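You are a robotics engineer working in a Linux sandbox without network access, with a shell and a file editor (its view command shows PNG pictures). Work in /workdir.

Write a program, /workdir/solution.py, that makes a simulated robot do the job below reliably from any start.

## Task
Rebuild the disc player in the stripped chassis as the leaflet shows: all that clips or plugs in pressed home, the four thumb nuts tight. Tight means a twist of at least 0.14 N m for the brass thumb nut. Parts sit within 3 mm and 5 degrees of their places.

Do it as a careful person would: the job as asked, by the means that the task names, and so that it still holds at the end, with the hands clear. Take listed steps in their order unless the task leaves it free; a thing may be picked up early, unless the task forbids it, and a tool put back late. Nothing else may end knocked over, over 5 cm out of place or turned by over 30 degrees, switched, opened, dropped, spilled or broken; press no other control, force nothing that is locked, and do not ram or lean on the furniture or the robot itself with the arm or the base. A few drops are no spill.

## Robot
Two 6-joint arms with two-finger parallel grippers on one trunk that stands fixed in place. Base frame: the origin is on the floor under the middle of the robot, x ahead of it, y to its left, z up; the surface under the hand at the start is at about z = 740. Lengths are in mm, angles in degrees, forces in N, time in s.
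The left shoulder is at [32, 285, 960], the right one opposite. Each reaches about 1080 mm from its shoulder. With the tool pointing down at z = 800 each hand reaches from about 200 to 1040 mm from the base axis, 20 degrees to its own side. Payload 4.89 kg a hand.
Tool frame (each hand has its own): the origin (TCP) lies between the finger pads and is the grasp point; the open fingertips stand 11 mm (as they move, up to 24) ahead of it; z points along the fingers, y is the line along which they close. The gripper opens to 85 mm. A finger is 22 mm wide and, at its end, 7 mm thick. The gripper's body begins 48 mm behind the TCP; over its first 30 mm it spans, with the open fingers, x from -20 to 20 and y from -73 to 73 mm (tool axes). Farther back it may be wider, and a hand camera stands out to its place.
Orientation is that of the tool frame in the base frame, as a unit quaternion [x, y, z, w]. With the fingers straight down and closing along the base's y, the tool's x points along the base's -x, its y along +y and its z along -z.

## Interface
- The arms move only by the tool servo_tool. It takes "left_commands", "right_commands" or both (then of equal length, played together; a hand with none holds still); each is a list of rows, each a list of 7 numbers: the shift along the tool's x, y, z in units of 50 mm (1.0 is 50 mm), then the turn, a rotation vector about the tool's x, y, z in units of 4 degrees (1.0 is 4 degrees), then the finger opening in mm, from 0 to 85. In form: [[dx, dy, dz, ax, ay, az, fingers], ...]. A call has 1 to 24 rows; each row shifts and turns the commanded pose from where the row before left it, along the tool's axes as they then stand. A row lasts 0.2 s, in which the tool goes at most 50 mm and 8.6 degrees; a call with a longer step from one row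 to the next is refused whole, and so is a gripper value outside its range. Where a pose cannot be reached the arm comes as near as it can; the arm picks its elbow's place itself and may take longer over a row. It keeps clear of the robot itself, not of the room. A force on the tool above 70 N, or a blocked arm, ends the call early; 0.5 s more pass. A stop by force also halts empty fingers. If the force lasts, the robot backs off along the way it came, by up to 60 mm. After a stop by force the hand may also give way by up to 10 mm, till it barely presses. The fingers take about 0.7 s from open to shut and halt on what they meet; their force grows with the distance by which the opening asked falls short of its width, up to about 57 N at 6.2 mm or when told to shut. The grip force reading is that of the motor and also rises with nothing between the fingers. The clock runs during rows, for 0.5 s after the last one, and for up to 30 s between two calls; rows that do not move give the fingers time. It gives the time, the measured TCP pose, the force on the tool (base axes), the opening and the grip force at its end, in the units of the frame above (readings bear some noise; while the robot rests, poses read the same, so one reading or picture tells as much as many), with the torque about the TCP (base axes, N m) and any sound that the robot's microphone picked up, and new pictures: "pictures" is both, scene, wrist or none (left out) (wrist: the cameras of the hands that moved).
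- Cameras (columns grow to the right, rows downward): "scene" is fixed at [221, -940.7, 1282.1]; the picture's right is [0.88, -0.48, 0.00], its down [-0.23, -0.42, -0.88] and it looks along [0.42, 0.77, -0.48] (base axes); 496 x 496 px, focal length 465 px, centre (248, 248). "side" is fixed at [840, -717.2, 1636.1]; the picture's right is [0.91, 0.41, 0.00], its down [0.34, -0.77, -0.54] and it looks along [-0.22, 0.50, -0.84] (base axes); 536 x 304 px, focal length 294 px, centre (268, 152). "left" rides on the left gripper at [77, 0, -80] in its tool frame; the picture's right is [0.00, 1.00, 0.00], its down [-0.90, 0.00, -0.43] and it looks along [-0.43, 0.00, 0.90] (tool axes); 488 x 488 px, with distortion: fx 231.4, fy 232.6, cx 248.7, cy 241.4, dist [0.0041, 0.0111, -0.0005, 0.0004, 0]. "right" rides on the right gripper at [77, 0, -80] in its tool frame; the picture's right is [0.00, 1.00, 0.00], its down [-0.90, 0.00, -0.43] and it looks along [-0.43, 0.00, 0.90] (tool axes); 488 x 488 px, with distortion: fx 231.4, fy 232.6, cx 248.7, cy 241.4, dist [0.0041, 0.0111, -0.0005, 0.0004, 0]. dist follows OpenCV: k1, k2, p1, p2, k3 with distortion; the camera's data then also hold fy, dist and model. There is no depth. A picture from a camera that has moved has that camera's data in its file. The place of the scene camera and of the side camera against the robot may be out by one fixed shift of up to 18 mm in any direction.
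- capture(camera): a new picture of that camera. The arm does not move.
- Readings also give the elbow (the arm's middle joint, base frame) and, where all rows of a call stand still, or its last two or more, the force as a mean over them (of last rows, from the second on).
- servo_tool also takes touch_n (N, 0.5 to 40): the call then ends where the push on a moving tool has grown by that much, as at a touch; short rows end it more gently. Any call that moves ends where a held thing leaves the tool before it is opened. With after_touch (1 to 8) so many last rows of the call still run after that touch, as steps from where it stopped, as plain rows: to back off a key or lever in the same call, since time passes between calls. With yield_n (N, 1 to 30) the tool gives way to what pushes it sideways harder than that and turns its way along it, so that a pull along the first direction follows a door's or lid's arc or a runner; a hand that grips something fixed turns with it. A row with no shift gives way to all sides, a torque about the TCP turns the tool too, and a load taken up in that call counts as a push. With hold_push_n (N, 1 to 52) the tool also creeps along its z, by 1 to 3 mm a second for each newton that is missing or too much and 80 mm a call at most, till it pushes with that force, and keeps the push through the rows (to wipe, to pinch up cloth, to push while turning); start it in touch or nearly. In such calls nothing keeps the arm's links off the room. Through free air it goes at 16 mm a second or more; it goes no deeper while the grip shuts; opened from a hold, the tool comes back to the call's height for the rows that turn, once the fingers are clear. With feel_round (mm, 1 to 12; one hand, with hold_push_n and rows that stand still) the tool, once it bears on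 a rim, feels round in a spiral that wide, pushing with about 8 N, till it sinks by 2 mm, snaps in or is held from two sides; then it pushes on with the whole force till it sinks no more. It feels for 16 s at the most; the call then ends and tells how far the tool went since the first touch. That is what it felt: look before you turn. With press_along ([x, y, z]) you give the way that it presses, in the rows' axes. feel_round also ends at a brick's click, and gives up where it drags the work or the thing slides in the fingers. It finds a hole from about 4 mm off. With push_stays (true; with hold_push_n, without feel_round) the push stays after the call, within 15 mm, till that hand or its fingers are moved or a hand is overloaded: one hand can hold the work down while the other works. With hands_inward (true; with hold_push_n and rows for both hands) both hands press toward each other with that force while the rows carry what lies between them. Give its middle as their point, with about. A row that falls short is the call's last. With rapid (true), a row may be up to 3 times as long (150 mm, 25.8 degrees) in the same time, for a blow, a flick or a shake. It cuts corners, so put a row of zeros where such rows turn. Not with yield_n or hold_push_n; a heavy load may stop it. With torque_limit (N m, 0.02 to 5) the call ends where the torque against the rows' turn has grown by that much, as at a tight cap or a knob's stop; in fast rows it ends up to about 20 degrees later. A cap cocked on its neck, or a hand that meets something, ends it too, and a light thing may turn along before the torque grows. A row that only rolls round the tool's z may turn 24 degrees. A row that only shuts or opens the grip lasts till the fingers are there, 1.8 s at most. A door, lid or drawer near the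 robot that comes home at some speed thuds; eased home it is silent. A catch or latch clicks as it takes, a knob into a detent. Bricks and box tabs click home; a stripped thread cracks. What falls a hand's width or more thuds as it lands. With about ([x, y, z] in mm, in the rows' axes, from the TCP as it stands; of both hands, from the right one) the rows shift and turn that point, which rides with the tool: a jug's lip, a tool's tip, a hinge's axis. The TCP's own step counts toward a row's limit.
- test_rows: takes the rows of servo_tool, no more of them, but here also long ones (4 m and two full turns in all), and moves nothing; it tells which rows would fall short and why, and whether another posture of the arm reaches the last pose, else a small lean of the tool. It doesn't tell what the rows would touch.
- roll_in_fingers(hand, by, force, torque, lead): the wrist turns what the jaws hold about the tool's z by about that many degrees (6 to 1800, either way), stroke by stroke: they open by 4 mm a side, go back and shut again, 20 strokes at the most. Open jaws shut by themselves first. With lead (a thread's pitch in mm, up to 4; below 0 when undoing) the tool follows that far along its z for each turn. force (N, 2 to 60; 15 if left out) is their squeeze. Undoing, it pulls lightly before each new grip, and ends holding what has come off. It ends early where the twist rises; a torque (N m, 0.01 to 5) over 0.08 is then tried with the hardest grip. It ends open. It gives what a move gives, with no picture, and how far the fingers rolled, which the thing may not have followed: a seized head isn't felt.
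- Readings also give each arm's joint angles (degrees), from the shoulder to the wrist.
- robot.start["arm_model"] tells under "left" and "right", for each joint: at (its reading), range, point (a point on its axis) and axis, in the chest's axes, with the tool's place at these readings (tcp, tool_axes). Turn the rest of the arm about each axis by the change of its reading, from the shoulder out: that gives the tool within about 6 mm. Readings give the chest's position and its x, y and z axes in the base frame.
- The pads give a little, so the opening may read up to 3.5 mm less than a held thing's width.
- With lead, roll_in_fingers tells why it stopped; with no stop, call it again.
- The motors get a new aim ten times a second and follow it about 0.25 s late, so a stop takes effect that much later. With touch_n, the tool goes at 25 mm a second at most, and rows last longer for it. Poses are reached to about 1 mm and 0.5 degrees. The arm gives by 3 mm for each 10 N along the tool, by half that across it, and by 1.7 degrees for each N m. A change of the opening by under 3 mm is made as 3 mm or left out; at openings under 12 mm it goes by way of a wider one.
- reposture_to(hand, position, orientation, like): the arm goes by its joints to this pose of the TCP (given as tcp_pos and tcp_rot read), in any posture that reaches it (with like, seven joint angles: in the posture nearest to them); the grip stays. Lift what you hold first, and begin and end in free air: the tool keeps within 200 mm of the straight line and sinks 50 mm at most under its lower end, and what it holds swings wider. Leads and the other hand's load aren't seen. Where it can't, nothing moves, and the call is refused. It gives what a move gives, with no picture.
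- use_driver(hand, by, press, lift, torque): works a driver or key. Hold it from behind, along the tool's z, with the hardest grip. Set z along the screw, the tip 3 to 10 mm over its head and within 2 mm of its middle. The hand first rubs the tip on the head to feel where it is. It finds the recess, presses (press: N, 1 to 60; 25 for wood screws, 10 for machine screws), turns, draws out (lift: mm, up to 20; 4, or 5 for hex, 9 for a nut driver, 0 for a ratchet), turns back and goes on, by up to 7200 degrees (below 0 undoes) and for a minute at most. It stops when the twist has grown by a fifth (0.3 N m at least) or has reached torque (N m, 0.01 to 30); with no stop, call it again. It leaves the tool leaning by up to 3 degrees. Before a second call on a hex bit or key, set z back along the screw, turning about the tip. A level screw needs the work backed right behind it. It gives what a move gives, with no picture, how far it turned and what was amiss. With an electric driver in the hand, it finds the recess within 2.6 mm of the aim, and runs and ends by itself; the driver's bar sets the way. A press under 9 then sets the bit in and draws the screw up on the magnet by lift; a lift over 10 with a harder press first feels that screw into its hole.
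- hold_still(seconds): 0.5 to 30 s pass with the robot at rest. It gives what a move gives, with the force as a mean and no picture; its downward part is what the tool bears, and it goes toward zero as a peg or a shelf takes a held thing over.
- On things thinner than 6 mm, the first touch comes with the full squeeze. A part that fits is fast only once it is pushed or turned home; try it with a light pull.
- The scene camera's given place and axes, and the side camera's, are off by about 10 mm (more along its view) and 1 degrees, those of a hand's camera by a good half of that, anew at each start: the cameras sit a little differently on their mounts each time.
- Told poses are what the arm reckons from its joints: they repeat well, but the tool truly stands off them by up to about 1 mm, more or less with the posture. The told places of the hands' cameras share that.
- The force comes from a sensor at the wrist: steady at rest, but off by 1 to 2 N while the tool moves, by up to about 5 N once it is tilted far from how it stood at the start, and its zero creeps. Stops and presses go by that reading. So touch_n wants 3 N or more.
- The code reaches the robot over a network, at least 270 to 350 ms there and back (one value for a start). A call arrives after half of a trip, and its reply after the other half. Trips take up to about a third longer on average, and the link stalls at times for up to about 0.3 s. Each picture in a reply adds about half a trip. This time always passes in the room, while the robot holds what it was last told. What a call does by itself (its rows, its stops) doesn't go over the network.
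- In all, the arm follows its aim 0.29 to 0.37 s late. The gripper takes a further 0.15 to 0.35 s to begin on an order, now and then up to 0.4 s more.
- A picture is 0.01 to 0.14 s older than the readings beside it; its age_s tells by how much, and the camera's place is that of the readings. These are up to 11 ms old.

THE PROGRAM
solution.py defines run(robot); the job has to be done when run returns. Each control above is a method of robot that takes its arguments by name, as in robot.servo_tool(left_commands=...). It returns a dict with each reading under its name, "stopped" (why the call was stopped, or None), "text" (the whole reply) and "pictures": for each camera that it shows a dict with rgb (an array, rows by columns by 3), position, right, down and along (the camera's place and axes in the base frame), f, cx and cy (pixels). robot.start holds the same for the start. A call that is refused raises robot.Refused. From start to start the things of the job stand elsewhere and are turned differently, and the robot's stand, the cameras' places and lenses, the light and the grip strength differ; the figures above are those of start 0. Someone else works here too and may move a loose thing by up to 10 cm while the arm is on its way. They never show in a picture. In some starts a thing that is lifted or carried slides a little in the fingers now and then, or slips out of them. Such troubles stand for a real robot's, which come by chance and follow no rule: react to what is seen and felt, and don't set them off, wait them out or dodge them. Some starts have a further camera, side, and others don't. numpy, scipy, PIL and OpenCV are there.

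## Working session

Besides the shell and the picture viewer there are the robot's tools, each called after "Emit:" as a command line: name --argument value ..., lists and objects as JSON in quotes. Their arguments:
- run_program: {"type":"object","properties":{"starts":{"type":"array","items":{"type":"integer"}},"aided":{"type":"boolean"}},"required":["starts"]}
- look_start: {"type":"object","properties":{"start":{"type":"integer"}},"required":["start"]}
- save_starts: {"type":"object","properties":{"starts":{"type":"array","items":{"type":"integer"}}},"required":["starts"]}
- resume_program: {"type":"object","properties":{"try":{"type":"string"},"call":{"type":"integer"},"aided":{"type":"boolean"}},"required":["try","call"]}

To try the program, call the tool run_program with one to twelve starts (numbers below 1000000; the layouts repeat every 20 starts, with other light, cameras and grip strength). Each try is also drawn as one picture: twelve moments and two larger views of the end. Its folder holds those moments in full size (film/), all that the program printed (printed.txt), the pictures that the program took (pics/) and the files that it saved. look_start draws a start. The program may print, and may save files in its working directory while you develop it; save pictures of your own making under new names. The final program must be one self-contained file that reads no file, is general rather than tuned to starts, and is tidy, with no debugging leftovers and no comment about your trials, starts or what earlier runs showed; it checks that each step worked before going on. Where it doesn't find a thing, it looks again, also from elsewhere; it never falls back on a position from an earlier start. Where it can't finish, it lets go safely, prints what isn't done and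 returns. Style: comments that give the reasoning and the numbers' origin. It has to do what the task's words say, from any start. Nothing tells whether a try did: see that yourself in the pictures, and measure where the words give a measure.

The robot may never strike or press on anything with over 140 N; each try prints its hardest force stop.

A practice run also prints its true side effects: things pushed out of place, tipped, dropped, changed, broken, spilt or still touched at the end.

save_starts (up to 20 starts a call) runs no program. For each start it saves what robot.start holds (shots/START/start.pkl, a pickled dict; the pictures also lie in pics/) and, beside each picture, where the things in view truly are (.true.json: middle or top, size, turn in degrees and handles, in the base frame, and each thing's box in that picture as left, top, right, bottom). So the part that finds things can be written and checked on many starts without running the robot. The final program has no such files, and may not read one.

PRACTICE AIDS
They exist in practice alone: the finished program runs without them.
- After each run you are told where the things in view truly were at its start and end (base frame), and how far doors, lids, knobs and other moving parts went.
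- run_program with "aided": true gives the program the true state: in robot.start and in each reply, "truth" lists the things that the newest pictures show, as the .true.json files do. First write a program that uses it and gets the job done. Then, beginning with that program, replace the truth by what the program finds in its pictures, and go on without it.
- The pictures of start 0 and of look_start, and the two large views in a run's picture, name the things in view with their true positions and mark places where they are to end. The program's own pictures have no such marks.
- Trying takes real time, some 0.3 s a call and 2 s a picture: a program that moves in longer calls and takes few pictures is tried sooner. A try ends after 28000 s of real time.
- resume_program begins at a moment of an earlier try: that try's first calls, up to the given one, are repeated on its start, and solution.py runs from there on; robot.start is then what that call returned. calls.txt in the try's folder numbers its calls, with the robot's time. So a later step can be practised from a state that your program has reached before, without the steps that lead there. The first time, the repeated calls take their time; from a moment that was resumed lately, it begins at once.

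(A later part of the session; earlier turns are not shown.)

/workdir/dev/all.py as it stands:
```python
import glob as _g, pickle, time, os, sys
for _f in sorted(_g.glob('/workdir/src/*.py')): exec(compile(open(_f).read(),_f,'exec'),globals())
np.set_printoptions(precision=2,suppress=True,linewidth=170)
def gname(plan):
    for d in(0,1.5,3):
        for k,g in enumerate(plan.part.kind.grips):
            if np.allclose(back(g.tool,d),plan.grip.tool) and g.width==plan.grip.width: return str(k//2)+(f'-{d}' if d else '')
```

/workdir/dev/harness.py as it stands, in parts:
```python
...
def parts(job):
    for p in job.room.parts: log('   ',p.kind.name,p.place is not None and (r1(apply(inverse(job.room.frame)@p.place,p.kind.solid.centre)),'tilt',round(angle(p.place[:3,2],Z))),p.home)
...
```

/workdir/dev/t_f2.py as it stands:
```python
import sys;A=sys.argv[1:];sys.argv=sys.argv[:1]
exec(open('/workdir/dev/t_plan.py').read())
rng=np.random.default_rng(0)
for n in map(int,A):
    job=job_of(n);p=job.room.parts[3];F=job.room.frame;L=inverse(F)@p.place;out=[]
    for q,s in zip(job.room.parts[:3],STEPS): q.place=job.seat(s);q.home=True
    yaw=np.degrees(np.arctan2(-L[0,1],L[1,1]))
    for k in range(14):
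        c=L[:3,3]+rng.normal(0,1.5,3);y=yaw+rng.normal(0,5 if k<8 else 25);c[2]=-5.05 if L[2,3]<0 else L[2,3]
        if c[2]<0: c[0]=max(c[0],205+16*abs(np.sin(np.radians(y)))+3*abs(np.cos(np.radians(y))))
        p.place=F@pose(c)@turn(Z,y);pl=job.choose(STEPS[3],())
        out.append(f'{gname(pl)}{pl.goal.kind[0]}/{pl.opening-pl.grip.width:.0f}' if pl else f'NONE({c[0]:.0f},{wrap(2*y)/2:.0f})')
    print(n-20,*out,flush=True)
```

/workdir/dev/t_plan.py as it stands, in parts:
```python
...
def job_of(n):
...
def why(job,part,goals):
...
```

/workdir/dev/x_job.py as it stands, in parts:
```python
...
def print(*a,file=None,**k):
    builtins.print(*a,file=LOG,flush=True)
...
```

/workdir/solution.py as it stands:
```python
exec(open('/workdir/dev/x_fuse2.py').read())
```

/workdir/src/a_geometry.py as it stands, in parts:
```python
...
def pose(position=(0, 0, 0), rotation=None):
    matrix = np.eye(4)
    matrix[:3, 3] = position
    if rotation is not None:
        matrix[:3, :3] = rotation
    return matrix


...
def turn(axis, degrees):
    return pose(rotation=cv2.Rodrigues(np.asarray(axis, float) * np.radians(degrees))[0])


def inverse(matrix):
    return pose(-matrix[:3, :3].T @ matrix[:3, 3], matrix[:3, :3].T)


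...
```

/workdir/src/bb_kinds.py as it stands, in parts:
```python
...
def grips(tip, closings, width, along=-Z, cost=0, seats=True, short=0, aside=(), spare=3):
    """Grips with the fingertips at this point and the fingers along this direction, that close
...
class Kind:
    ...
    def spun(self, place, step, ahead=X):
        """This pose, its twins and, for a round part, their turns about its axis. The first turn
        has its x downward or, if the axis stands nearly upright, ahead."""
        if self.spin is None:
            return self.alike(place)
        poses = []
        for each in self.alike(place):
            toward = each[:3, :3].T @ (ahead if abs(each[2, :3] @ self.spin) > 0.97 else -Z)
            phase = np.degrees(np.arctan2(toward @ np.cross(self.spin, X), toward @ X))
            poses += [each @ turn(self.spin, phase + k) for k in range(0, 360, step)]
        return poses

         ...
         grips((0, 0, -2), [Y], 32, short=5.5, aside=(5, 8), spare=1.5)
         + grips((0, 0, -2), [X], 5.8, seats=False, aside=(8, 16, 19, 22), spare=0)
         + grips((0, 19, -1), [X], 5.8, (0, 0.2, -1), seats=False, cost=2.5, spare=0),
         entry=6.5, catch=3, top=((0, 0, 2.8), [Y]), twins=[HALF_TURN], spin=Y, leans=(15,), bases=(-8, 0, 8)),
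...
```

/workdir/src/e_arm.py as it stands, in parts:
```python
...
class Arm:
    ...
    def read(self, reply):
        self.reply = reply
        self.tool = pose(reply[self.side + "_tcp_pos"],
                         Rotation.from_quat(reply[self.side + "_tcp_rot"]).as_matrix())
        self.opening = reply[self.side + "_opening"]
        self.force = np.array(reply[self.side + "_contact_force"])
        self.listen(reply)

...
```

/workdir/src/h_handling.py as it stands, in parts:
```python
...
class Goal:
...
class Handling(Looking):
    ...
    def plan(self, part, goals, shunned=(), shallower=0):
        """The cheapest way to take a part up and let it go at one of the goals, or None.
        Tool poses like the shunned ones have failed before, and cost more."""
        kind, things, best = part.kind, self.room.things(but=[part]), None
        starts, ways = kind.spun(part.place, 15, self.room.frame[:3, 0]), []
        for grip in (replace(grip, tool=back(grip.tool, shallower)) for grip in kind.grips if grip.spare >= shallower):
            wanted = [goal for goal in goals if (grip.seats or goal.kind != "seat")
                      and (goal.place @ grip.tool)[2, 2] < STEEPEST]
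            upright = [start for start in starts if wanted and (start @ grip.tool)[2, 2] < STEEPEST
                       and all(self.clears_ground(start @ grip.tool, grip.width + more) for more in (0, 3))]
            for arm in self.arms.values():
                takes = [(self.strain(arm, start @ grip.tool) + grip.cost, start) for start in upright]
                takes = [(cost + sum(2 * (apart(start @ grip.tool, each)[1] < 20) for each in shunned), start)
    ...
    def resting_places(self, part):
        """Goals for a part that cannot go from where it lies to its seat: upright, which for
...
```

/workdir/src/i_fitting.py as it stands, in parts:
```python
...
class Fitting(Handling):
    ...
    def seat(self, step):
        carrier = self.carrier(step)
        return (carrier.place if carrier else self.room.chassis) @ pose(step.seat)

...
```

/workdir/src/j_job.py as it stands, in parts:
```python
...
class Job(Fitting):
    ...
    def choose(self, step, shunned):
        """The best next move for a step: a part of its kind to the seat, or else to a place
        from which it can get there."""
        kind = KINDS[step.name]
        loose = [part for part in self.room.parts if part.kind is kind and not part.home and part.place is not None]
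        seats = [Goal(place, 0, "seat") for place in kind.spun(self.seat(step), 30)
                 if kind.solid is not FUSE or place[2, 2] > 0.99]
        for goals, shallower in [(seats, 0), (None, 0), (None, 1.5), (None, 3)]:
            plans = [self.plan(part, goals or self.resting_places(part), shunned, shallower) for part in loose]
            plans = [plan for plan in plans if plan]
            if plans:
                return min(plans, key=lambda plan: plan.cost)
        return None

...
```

```bash
cd /workdir; cat src/b_models.py; cat > dev/t_f3.py <<'E'
import sys;A=sys.argv[1:];sys.argv=sys.argv[:1]
exec(open('/workdir/dev/t_plan.py').read())
for n,x,yaw in [(26,216,-24),(26,214,-21),(27,216,-22),(27,220,-57),(28,216,-18),(28,215,24),(28,212,-12)]:
    job=job_of(n);p=job.room.parts[3];F=job.room.frame;L=inverse(F)@p.place
    for q,s in zip(job.room.parts[:3],STEPS): q.place=job.seat(s);q.home=True
    p.place=F@pose((x,L[1,3],-5.05))@turn(Z,yaw)
    print(n-20,x,L[1,3].round(),yaw,'leaflet',job.room.leaflet[:3,3].round(),'frame',F[:3,3].round());why(job,p,[Goal(g,0,'seat') for g in p.kind.spun(job.seat(STEPS[3]),30)]+job.resting_places(p))
E
python dev/t_f3.py
```

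```text
# ---------------------------------------------------------------------------------------------
# The hand, the workplace and the parts. Sizes that the task does not give were measured in
# the hand cameras' pictures, to about 0.3 mm.
# ---------------------------------------------------------------------------------------------

def fingertip(opening):
    """How far the fingertips stand ahead of the TCP: 11 mm when open, and more as their
    57.5 mm links swing in."""
    return np.sqrt(57.5 ** 2 - (opening / 2 - 5.7) ** 2) - 33


def pads(opening):
    """The finger pads, true enough to measure by: rubber on a pale core, with round corners."""
    face, tip, pieces = opening / 2, fingertip(opening), []
    for material, span in (("rubber", (face, face + 1.3)), ("core", (face + 1.3, face + 6.5))):
        pieces += (box(material, (-11, 11), span, (tip - 37.5, tip - 4.5))
                   + box(material, (-6.5, 6.5), span, (tip - 37.5, tip))
                   + mirrored(rod(material, (6.5, tip - 4.5), 9, span, axis=1), axis=0))
    return Solid(mirrored(pieces))


@functools.cache
def hand(opening):
    """The room that the hand takes up, in the tool frame; opening in whole millimetres."""
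    face, tip = opening / 2, fingertip(opening)
    finger = (box("", (-11, 11), (face, face + 7), (tip - 38, tip))
              + box("", (-8, 8), (face + 7, face + 13), (tip - 40, tip - 4))
              + box("", (-15, 15), (face, face + 31), (tip - 60, tip - 39))
              + box("", (-20, 20), (0, face + 31), (-70, -47))
              + box("", (-20, 20), (0, 60 + opening / 6), (-105, min(tip - 75, -55))))
    return Solid(mirrored(finger) + rod("", (0, 0), 78, (-200, -84))
                 + box("", (-58, -30), (-20, 20), (-127, -76))  # connector
                 + box("", (30, 70), (-7, 7), (-127, -97))  # the camera's stalk
                 + box("", (63, 100), (-15, 15), (-118, -76)))  # the camera


# The player's frame: origin on the mat under the middle of the chassis, x toward the rear
# wall, y toward the mains board. Each part's own frame lies as the part does in the player.
BENCH, MAT_THICKNESS, FLOOR = 740, 8, 15
DECKS = FLOOR, 24.5, 34  # where a dropped part may lie in the chassis: floor, boards, drive
MAT = np.array([[-115, -440], [205, 440]])
STUDS = [(64, 64), (64, -48), (-48, 64), (-48, -48)]


def peg(centre, diameter, base, shoulder, top):
    """A post with a snap peg on it."""
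    return rod("white", centre, diameter, (base, shoulder)) + rod("white", centre, 3.5, (shoulder, top))


CHASSIS = Solid(
    box("steel", (-100, 100), across(361), (11.5, FLOOR))
    + mirrored(box("steel", (-100, 100), (178.1, 180.5), (FLOOR, 59))
               + box("steel", (-100, -96.7), (169, 178.1), (FLOOR, 45.3))  # the panel's ribs
               + box("steel", (-85.6, -82), (169, 178.1), (FLOOR, 45.3)))
    + box("steel", (97.6, 100), (-180.5, 122.5), (FLOOR, 59))  # the rear wall and its notch
    + box("steel", (97.6, 100), (122.5, 153.7), (FLOOR, 28.8))
    + box("steel", (97.6, 100), (153.7, 180.5), (FLOOR, 59))
    + sum((peg(centre, 8, FLOOR, 22.5, 29) for centre in
           [*itertools.product((-46, 50), (-91, -165)), *itertools.product((-50, 52), (111, 165))]), [])
    + sum((rod("metal", centre, 5, (FLOOR, 44)) for centre in STUDS), [])
    + sum((box("black", x, y, (FLOOR, 35.4)) for x in ((-74.5, -71.25), (-68.75, -65.5))
           for y in ((-73, -62), (-170, -159))), []))  # the display's guides

# The workplace is furnished round the chassis: mat, bench, wall, shelf, the foam holders that
# the parts come in, and the leaflet on its stand, which is an A3 sheet that leans back.
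GROUND = Solid(box("mat", *MAT.T, (-MAT_THICKNESS, 0))
               + box("wood", (-385, 420), (-900, 550), (-60, -MAT_THICKNESS)))
FURNITURE = Solid(box("", (415, 600), (-900, 900), (-60, 900)) + box("", (-1100, -96), (622, 900), (-60, 900)))
SHEET = Solid(box("paper", (0, 0.3), across(420), (0, 297)))
LEAFLET = Solid(box("paper", (-1, 12), across(422), (-6, 300)) + box("paper", (12, 150), across(422), (-6, 200)))
LEAFLET_PLACE = shift(220, 0, -3) @ turn(Y, 30)
TUNER_HOLDER = shift(85.5, -312, 8)
HOLDERS = Solid(
    box("pink", (67, 104), (-316, -308), (0, 8))  # for the tuner
    + sum((box("pink", x, y, (0, 20)) for x in ((144, 152), (154, 162))  # the display
           for y in ((-420, -410), (-334, -324))), [])
    + sum((box("pink", x, y, (0, 12)) for x in ((143.7, 151.7), (162.3, 170.3))  # the panel
           for y in ((-100, -80), (160, 180))), [])
    + sum((box("pink", x, y, (0, top)) for x, top in (((172, 176.5), 13), ((176.5, 183.5), 8), ((183.5, 188), 13))
           for y in ((275.5, 280.5), (299.5, 304.5))), []))  # and the fuse


def eyelets(xs, y):
    return mirrored(sum((spot("pad", (x, y), 8.8, 1.6) + spot("hole", (x, y), 4.5, 1.6) for x in xs), []))


DECODER = Solid(
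    box("green", across(130), across(88), (0, 1.6)) + eyelets((-58, 38), 37)
    + rod("navy", (0, 0), 20, (1.6, 27.6)) + spot("metal", (0, 0), 15.3, 27.6)  # capacitor
    + box("black", (-50, -26), (-11, 15), (1.6, 4.6))  # chip
    + peg((-38, 24), 7, 1.6, 4.4, 11.3) + peg((-38, -20), 7, 1.6, 4.4, 11.3)
    + box("black", (-12, 24.7), (-34.9, -27.1), (1.6, 9.3))  # the tuner's socket
    + box("black", (50.3, 63.3), (-28, 36), (1.6, 15.7)))  # jacks
MAINS = Solid(
    box("brown", across(130), across(68), (0, 1.6)) + eyelets((-58, 44), 27)
    + box("yellow", (-9.8, 17.6), across(25.6), (1.6, 27))  # transformer
    + box("black", (-1, 9), across(26.2), (1.6, 27.3))
    + rod("black", (47, 0), 19.5, (1.6, 21.6)) + spot("metal", (47, 0), 15, 21.6)  # capacitor
    + mirrored(box("metal", (-44.7, -35.3), (10.4, 17.2), (1.6, 13.7))))  # fuse clips
SWITCH = Solid(
    mirrored(box("black", (1.7, 5.25), across(37.8), (0, 27.8)), axis=0)  # flanges
    + box("black", across(10.5), across(30), (0, 27.8))
    + box("black", (-19.6, -5.25), across(23.6), (0, 23.6))
    + box("red", (5.25, 7.4), across(15.8), (8, 21)))
FUSE = Solid(rod("white", (0, 0), 5.6, (-10, 10), axis=1) + mirrored(rod("metal", (0, 0), 5.9, (10, 16), axis=1)))
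TUNER = Solid(
    box("metal", across(42), across(11.6), (0, 26.6))
    + box("metal", (-15, 3), across(2), (-6.6, 0)) + box("metal", (8.5, 15.5), across(2), (-6.6, 0))
    + rod("brass", (0, 18), 7.7, (21, 30), axis=0))
COOLER = Solid(
    box("metal", across(28), across(54), (0, 2.8)) + mirrored(spot("hole", (0, 22), 4.5, 2.8))
    + sum((box("metal", across(28), 4.75 * k + np.array(across(1.5)), (2.8, 21)) for k in range(-3, 4)), []))
DAMPER = Solid(rod("blue", (0, 0), 15.6, (0.2, 11.8)) + rod("hole", (0, 0), 4.8, (0.18, 11.82)))
DRIVE = Solid(
    box("black", across(136), across(136), (0, 7))
    + mirrored(mirrored(spot("hole", (56, 56), 6, 7)), axis=0)
    + rod("black", (0, 0), 23.7, (7, 17)) + rod("black", (0, 0), 28.3, (17, 21))  # motor, turntable
    + rod("brass", (0, 0), 12, (21, 23)) + rod("white", (-34, 30), 27, (7, 8.2))  # hub, gear
    + box("metal", (26, 52), across(26), (7, 14)) + box("metal", (-68, -64), across(75.4), (7, 14.7))
    + mirrored(rod("black", (0, 62), 9.8, (7, 23.5)) + rod("black", (0, 62), 3.5, (23.5, 31))))
NUT = Solid(rod("brass", (0, 0), 19.2, (3.5, 12.7)) + rod("brass", (0, 0), 11.5, (0, 3.5))
            + rod("hole", (0, 0), 5, (-0.02, 12.72)))
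BRIDGE = Solid(
    box("black", across(23.6), across(138), (0, 4)) + mirrored(spot("hole", (0, 62), 4.6, 4))
    + mirrored(box("black", (9.6, 11.8), across(107.5), (4, 8)), axis=0)
    + rod("black", (0, 0), 31.8, (4, 14)) + spot("white", (0, 0), 21.7, 14) + spot("black", (0, 0), 5.8, 14))
DISPLAY = Solid(box("blue", across(1.6), across(100), (0, 36)) + box("glass", (-8.6, -0.8), across(71.6), (12, 32.3)))
PANEL = Solid(
    box("black", across(10), across(355), (0, 46))
    + box("slot", (-5.02, -4.5), (-53.6, 69.6), (24.4, 35.6)) + box("slot", (-5.02, -4.5), (-157, -75), (15.3, 37))
    + sum((rod("button", (y, 24.3), 10.5, (-5.02, -4.5), axis=0) for y in (93, 106, 119, 146)), []))
6 216 250.0 -24 leaflet [226. -10.  -4.] frame [627. -25. 747.]
    grip 0 {'reach': 12, 'GROUND-5': 10, 'arm': 4, 'GROUND-6': 4, 'LEAFLET-6': 4} False -> {'ok': 58, 'CHASSIS-9': 4, 'reach': 4, 'SWITCH-11': 2}
    grip 1 {'reach': 12, 'GROUND-5': 9, 'arm': 4, 'GROUND-4': 3, 'GROUND-9': 2} False -> {'ok': 58, 'reach': 4, 'CHASSIS-9': 2, 'CHASSIS-7': 2}
    grip 2 {'reach': 12, 'GROUND-5': 5, 'GROUND-3': 5, 'arm': 4, 'GROUND-11': 2} False -> {'ok': 58, 'reach': 4, 'CHASSIS-9': 2, 'CHASSIS-4': 2}
    grip 3 {'GROUND-5': 12, 'reach': 12, 'arm': 4, 'HOLDERS-10': 4, 'LEAFLET-7': 4} False -> {'ok': 46, 'reach': 2}
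    grip 4 {'reach': 12, 'GROUND-5': 10, 'arm': 4, 'HOLDERS-10': 2, 'GROUND-3': 2} False -> {'ok': 46, 'reach': 2}
    grip 5 {'reach': 12, 'GROUND-5': 8, 'arm': 4, 'GROUND-2': 4, 'HOLDERS-10': 2} False -> {'ok': 46, 'reach': 2}
    grip 6 {'reach': 12, 'GROUND-5': 6, 'arm': 4, 'GROUND-8': 4, 'GROUND-2': 4} False -> {'ok': 46, 'reach': 2}
    grip 7 {'reach': 12, 'GROUND-5': 6, 'arm': 4, 'GROUND-8': 4, 'GROUND-2': 4} False -> {'ok': 46, 'reach': 2}
    grip 8 {'reach': 12, 'GROUND-5': 8, 'arm': 4, 'HOLDERS-10': 2, 'GROUND-4': 2} False -> {'ok': 46, 'reach': 2}
6 214 250.0 -21 leaflet [226. -10.  -4.] frame [627. -25. 747.]
    grip 0 {'GROUND-5': 14, 'reach': 12, 'arm': 4, 'GROUND-6': 4, 'LEAFLET-16': 2} False -> {'ok': 58, 'CHASSIS-9': 4, 'reach': 4, 'SWITCH-11': 2}
    grip 1 {'reach': 12, 'GROUND-5': 11, 'arm': 4, 'GROUND-9': 2, 'GROUND-6': 2} False -> {'ok': 58, 'reach': 4, 'CHASSIS-9': 2, 'CHASSIS-7': 2}
    grip 2 {'reach': 12, 'GROUND-4': 7, 'GROUND-5': 5, 'arm': 4, 'GROUND-11': 2} False -> {'ok': 58, 'reach': 4, 'CHASSIS-9': 2, 'CHASSIS-4': 2}
    grip 3 {'GROUND-5': 12, 'reach': 12, 'arm': 4, 'GROUND-8': 4, 'LEAFLET-5': 4} False -> {'ok': 46, 'reach': 2}
    grip 4 {'GROUND-5': 12, 'reach': 12, 'arm': 4, 'HOLDERS-10': 2, 'GROUND-3': 2} False -> {'ok': 46, 'reach': 2}
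    grip 5 {'reach': 12, 'GROUND-5': 8, 'arm': 4, 'GROUND-2': 4, 'HOLDERS-10': 2} False -> {'ok': 46, 'reach': 2}
    grip 6 {'reach': 12, 'GROUND-5': 8, 'arm': 4, 'GROUND-2': 4, 'HOLDERS-10': 2} False -> {'ok': 46, 'reach': 2}
    grip 7 {'reach': 12, 'GROUND-5': 8, 'arm': 4, 'GROUND-8': 4, 'GROUND-2': 4} False -> {'ok': 46, 'reach': 2}
    grip 8 {'reach': 12, 'GROUND-5': 10, 'arm': 4, 'HOLDERS-10': 2, 'GROUND-4': 2} False -> {'ok': 46, 'reach': 2}
7 216 250.0 -22 leaflet [217.  -2.  -3.] frame [578. -74. 748.]
    grip 0 {'reach': 12, 'GROUND-5': 10, 'arm': 4, 'GROUND-6': 4, 'LEAFLET-11': 4} False -> {'ok': 58, 'CHASSIS-9': 4, 'reach': 4, 'SWITCH-11': 2}
    grip 1 {'reach': 12, 'GROUND-5': 7, 'arm': 6, 'GROUND-4': 3, 'GROUND-9': 2} False -> {'ok': 58, 'reach': 4, 'CHASSIS-9': 2, 'CHASSIS-7': 2}
    grip 2 {'reach': 12, 'arm': 6, 'GROUND-3': 4, 'GROUND-5': 3, 'GROUND-2': 3} False -> {'ok': 58, 'reach': 4, 'CHASSIS-9': 2, 'CHASSIS-4': 2}
    grip 3 {'GROUND-5': 12, 'reach': 12, 'arm': 4, 'GROUND-8': 4, 'LEAFLET-10': 4} False -> {'ok': 46, 'reach': 2}
    grip 4 {'reach': 12, 'GROUND-5': 10, 'arm': 4, 'HOLDERS-10': 2, 'GROUND-3': 2} False -> {'ok': 46, 'reach': 2}
    grip 5 {'reach': 12, 'GROUND-5': 8, 'arm': 4, 'GROUND-2': 4, 'HOLDERS-10': 2} False -> {'ok': 46, 'reach': 2}
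    grip 6 {'reach': 12, 'GROUND-5': 8, 'arm': 4, 'GROUND-2': 4, 'HOLDERS-9': 2} False -> {'ok': 46, 'reach': 2}
    grip 7 {'reach': 12, 'GROUND-5': 6, 'arm': 4, 'GROUND-8': 4, 'GROUND-4': 2} False -> {'ok': 46, 'reach': 2}
    grip 8 {'reach': 12, 'GROUND-5': 8, 'arm': 4, 'HOLDERS-10': 2, 'GROUND-4': 2} False -> {'ok': 38, 'reach': 10}
7 220 250.0 -57 leaflet [217.  -2.  -3.] frame [578. -74. 748.]
    grip 0 {'GROUND-5': 10, 'arm': 8, 'reach': 8, 'LEAFLET-6': 4, 'DAMPER-6': 2} False -> {'ok': 58, 'CHASSIS-9': 4, 'reach': 4, 'SWITCH-11': 2}
    grip 1 {'GROUND-5': 10, 'arm': 8, 'reach': 8, 'LEAFLET-6': 3, 'GROUND-6': 2} False -> {'ok': 58, 'reach': 4, 'CHASSIS-9': 2, 'CHASSIS-7': 2}
    grip 2 {'GROUND-5': 10, 'arm': 8, 'reach': 8, 'LEAFLET-6': 3, 'GROUND-8': 2} False -> {'ok': 58, 'reach': 4, 'CHASSIS-9': 2, 'CHASSIS-4': 2}
    grip 3 {'arm': 8, 'reach': 8, 'GROUND-8': 4, 'GROUND-4': 4, 'GROUND-3': 4} False -> {'ok': 46, 'reach': 2}
    grip 4 {'arm': 8, 'reach': 8, 'GROUND-5': 6, 'GROUND-8': 4, 'GROUND-4': 2} False -> {'ok': 46, 'reach': 2}
    grip 5 {'reach': 10, 'arm': 6, 'GROUND-5': 6, 'GROUND-8': 2, 'GROUND-4': 2} False -> {'ok': 46, 'reach': 2}
    grip 6 {'reach': 10, 'arm': 8, 'GROUND-5': 6, 'GROUND-8': 2, 'GROUND-4': 2} False -> {'ok': 46, 'reach': 2}
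    grip 7 {'reach': 10, 'arm': 8, 'GROUND-5': 6, 'GROUND-8': 2, 'GROUND-4': 2} False -> {'ok': 46, 'reach': 2}
    grip 8 {'reach': 10, 'arm': 8, 'GROUND-5': 6, 'GROUND-8': 4, 'LEAFLET-5': 4} False -> {'ok': 38, 'reach': 10}
8 216 364.0 -18 leaflet [219.   0.  -4.] frame [627.  24. 747.]
    grip 0 {'GROUND-5': 12, 'reach': 12, 'arm': 4, 'GROUND-6': 4, 'GROUND-4': 4} False -> {'ok': 58, 'CHASSIS-9': 4, 'reach': 4, 'SWITCH-11': 2}
    grip 1 {'reach': 12, 'GROUND-5': 6, 'GROUND-4': 6, 'arm': 4, 'GROUND-3': 4} False -> {'ok': 58, 'reach': 4, 'CHASSIS-9': 2, 'CHASSIS-7': 2}
    grip 2 {'reach': 12, 'arm': 4, 'GROUND-5': 4, 'GROUND-3': 4, 'GROUND-1': 4} False -> {'ok': 58, 'reach': 4, 'CHASSIS-9': 2, 'CHASSIS-4': 2}
    grip 3 {'GROUND-5': 12, 'reach': 12, 'arm': 4, 'GROUND-8': 4, 'GROUND-4': 4} False -> {'ok': 48}
    grip 4 {'reach': 12, 'GROUND-5': 10, 'arm': 4, 'GROUND-8': 4, 'GROUND-3': 2} False -> {'ok': 48}
    grip 5 {'reach': 12, 'GROUND-5': 8, 'arm': 4, 'GROUND-8': 4, 'GROUND-4': 4} False -> {'ok': 48}
    grip 6 {'reach': 12, 'GROUND-5': 8, 'arm': 4, 'GROUND-8': 4, 'GROUND-4': 4} False -> {'ok': 48}
    grip 7 {'reach': 12, 'GROUND-5': 10, 'arm': 6, 'GROUND-2': 4, 'GROUND-4': 2} False -> {'ok': 48}
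    grip 8 {'reach': 12, 'GROUND-5': 8, 'arm': 6, 'GROUND-4': 4, 'GROUND-8': 2} False -> {'ok': 48}
8 215 364.0 24 leaflet [219.   0.  -4.] frame [627.  24. 747.]
    grip 0 {'GROUND-5': 16, 'reach': 12, 'arm': 4, 'GROUND-6': 4} False -> {'ok': 58, 'CHASSIS-9': 4, 'reach': 4, 'SWITCH-11': 2}
    grip 1 {'GROUND-5': 14, 'reach': 12, 'arm': 4, 'GROUND-9': 2, 'GROUND-6': 2} False -> {'ok': 58, 'reach': 4, 'CHASSIS-9': 2, 'CHASSIS-7': 2}
    grip 2 {'reach': 12, 'GROUND-4': 10, 'GROUND-5': 6, 'arm': 4, 'GROUND-11': 2} False -> {'ok': 58, 'reach': 4, 'CHASSIS-9': 2, 'CHASSIS-4': 2}
    grip 3 {'GROUND-5': 12, 'reach': 12, 'arm': 4, 'DAMPER-10': 4, 'GROUND-4': 4} False -> {'ok': 48}
    grip 4 {'reach': 12, 'GROUND-5': 10, 'arm': 4, 'DAMPER-10': 4, 'GROUND-4': 4} False -> {'ok': 48}
    grip 5 {'reach': 12, 'GROUND-5': 10, 'arm': 4, 'GROUND-2': 4, 'GROUND-8': 2} False -> {'ok': 48}
    grip 6 {'reach': 12, 'GROUND-5': 10, 'arm': 4, 'GROUND-8': 4, 'GROUND-2': 4} False -> {'ok': 48}
    grip 7 {'reach': 12, 'GROUND-5': 8, 'arm': 4, 'GROUND-8': 4, 'GROUND-2': 4} False -> {'ok': 48}
    grip 8 {'GROUND-5': 12, 'reach': 10, 'arm': 4, 'DAMPER-9': 2, 'GROUND-2': 2} False -> {'ok': 48}
8 212 364.0 -12 leaflet [219.   0.  -4.] frame [627.  24. 747.]
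    grip 0 {'GROUND-5': 16, 'reach': 12, 'arm': 4, 'GROUND-6': 4} False -> {'ok': 58, 'CHASSIS-9': 4, 'reach': 4, 'SWITCH-11': 2}
    grip 1 {'GROUND-5': 12, 'reach': 12, 'arm': 4, 'GROUND-4': 4, 'GROUND-9': 2} False -> {'ok': 58, 'reach': 4, 'CHASSIS-9': 2, 'CHASSIS-7': 2}
    grip 2 {'reach': 12, 'GROUND-3': 6, 'arm': 4, 'GROUND-5': 4, 'GROUND-2': 4} False -> {'ok': 58, 'reach': 4, 'CHASSIS-9': 2, 'CHASSIS-4': 2}
    grip 3 {'GROUND-5': 12, 'reach': 12, 'arm': 4, 'GROUND-8': 4, 'GROUND-4': 4} False -> {'ok': 48}
    grip 4 {'GROUND-5': 12, 'reach': 12, 'arm': 4, 'GROUND-8': 4, 'GROUND-4': 4} False -> {'ok': 48}
    grip 5 {'GROUND-5': 14, 'reach': 12, 'arm': 4, 'GROUND-8': 4, 'GROUND-4': 2} False -> {'ok': 48}
    grip 6 {'GROUND-5': 14, 'reach': 12, 'arm': 4, 'GROUND-8': 4, 'GROUND-3': 2} False -> {'ok': 48}
    grip 7 {'GROUND-5': 12, 'reach': 12, 'arm': 4, 'GROUND-8': 4, 'GROUND-4': 2} False -> {'ok': 48}
    grip 8 {'GROUND-5': 12, 'reach': 12, 'arm': 4, 'GROUND-8': 4, 'GROUND-4': 4} False -> {'ok': 48}
```

```bash
cd /workdir; python - <<'E'
import re
def sub(f,a,b):
    s=open(f).read(); assert s.count(a)==1,(f,a,s.count(a)); open(f,'w').write(s.replace(a,b))
sub('src/bb_kinds.py',"for k in range(0, 360, step)]","for k in np.arange(0, 360, step)]")
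sub('src/bb_kinds.py',"""         + grips((0, 0, -2), [X], 5.8, seats=False, aside=(8, 16, 19, 22), spare=0)
""","""         + grips((0, 0, -2), [X], 5.8, seats=False, aside=(8, 16, 19, 22), spare=0.7)
         + grips((10, 0, -2), [Y], 32, seats=False, cost=2, spare=0.7) + grips((11.5, 0, -2), [Y], 32, seats=False, cost=4, spare=0.7)
""")
sub('src/h_handling.py',"kind.spun(part.place, 15, self.room.frame[:3, 0])","kind.spun(part.place, 7.5 if shallower else 15, self.room.frame[:3, 0])")
sub('src/j_job.py',"(None, 0), (None, 1.5)","(None, 0), (None, 0.7), (None, 1.5)")
E
(timeout 550 python dev/t_f2.py 21 26 > /tmp/a.txt 2>&1 &) ; timeout 550 python dev/t_f2.py 27 28 > /tmp/b.txt 2>&1; sleep 8; cat /tmp/a.txt /tmp/b.txt; grep -n "def gname" -A6 dev/all.py
```

```text
1 4m/12 4m/12 4m/12 4m/5 4m/12 4m/12 3m/5 4m/12 3m/5 3m/12 3m/8 3m/12 0s/12 3m/8
6 6m/8 6m/5 Nonem/5 7m/5 5m/8 Nonem/5 5m/5 Nonem/5 2s/8 1s/8 3m/3 4m/12 2s/8 7m/3
7 7m/5 9m/5 7m/3 7m/5 9m/5 7m/5 5m/5 7m/5 2s/5 2s/12 2s/12 7m/3 Nonem/12 2s/8
8 8m/12 8m/8 1s/12 2s/12 8m/8 1s/12 8m/5 2s/12 Nonem/5 2s/12 4m/8 5m/12 1s/12 8m/5
4:def gname(plan):
5-    for d in(0,1.5,3):
6-        for k,g in enumerate(plan.part.kind.grips):
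7-            if np.allclose(back(g.tool,d),plan.grip.tool) and g.width==plan.grip.width: return str(k//2)+(f'-{d}' if d else '')
```

```bash
cd /workdir; sed -i 's/for d in(0,1.5,3)/for d in(0,0.7,1.5,3)/' dev/all.py; (timeout 550 python dev/t_plan.py 20 21 22 23 24 25 26 27 28 29 > /tmp/a.txt 2>&1 &) ; timeout 550 python dev/t_plan.py 30 31 32 33 34 35 36 37 38 39 > /tmp/b.txt 2>&1; sleep 20; cat /tmp/a.txt /tmp/b.txt; echo "exec(open('/workdir/dev/x_job.py').read())" > solution.py
```

```text
0 11s  tune:r1h3.9>r0s3.7 damp:l8m7.6>l7m2.4>l0s1.0 disp:r2m6.9>r1s3.0
1 12s  fuse:l4m1.9>l0s2.0 tune:r1h4.7>r0s2.0 nut:r3m1.7>r0s1.0 disp:r1s4.1
2 14s  tune:r1h2.9>r0s2.0 disp:r1s4.3
3 11s  tune:r1h3.5>r0s2.0 damp:l15m8.7>l7m2.8>l0s1.0 disp:r1s3.0
4 12s  swit:l3m1.4>l0s2.4 tune:r1h2.7>r0s2.0 damp:l8m7.6>l7m2.5>l0s0.9 damp:l11m8.1>l7m2.8>l0s1.0 disp:r1s3.5
5 13s  tune:r1h3.2>r0s2.0 disp:r2m7.0>r1s3.0
6 10s  fuse:l9-0.7m5.3>l0s1.6 tune:r1h3.6>r0s2.0 damp:l7m3.0>l0s0.9 damp:l7m3.5>l0s1.0
7 12s  fuse:l7m4.3>l0s2.0 tune:r1h3.4>r0s2.0 disp:r2m7.3>r1s3.0
8 11s  swit:l4m2.2>l0s1.4 fuse:l2s3.1 tune:r1h3.3>r0s2.0 nut:r1m0.8>r0s1.0 disp:r1s4.3
9 11s  damp:l4m1.4>l0s0.9 damp:l8m7.6>l7m3.3>l0s1.0 disp:r1s3.8
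10 11s  tune:r1h3.4>r0s2.0 damp:l8m7.6>l7m2.8>l0s1.0 brid:r13m1.1>r0s1.5 disp:r2m7.2>r1s3.0
11 13s  damp:l8m7.5>l7m3.0>l0s0.9 damp:l6m9.1>l7m2.6>l0s1.0 disp:r1s4.1
12 12s  tune:r1h3.8>r0s2.0 disp:r2m7.1>r1s3.0
13 10s  cool:r2m1.3>r0s1.0 disp:r1s4.4
14 13s  swit:l2m1.3>l0s2.4 tune:r1h3.4>r0s2.0
15 12s  tune:r1h3.7>r0s3.6
16 12s  tune:r1h2.7>r0s3.6
17 10s  tune:r1h2.7>r0s2.0 damp:l8m7.4>l7m2.5>l0s1.0 disp:r1s3.4
18 11s  tune:r1h3.3>r0s2.0 damp:l11m8.1>l7m2.8>l0s1.0 disp:r1s3.9
19 11s  tune:r1h3.1>r0s2.0 disp:r1s3.7
```

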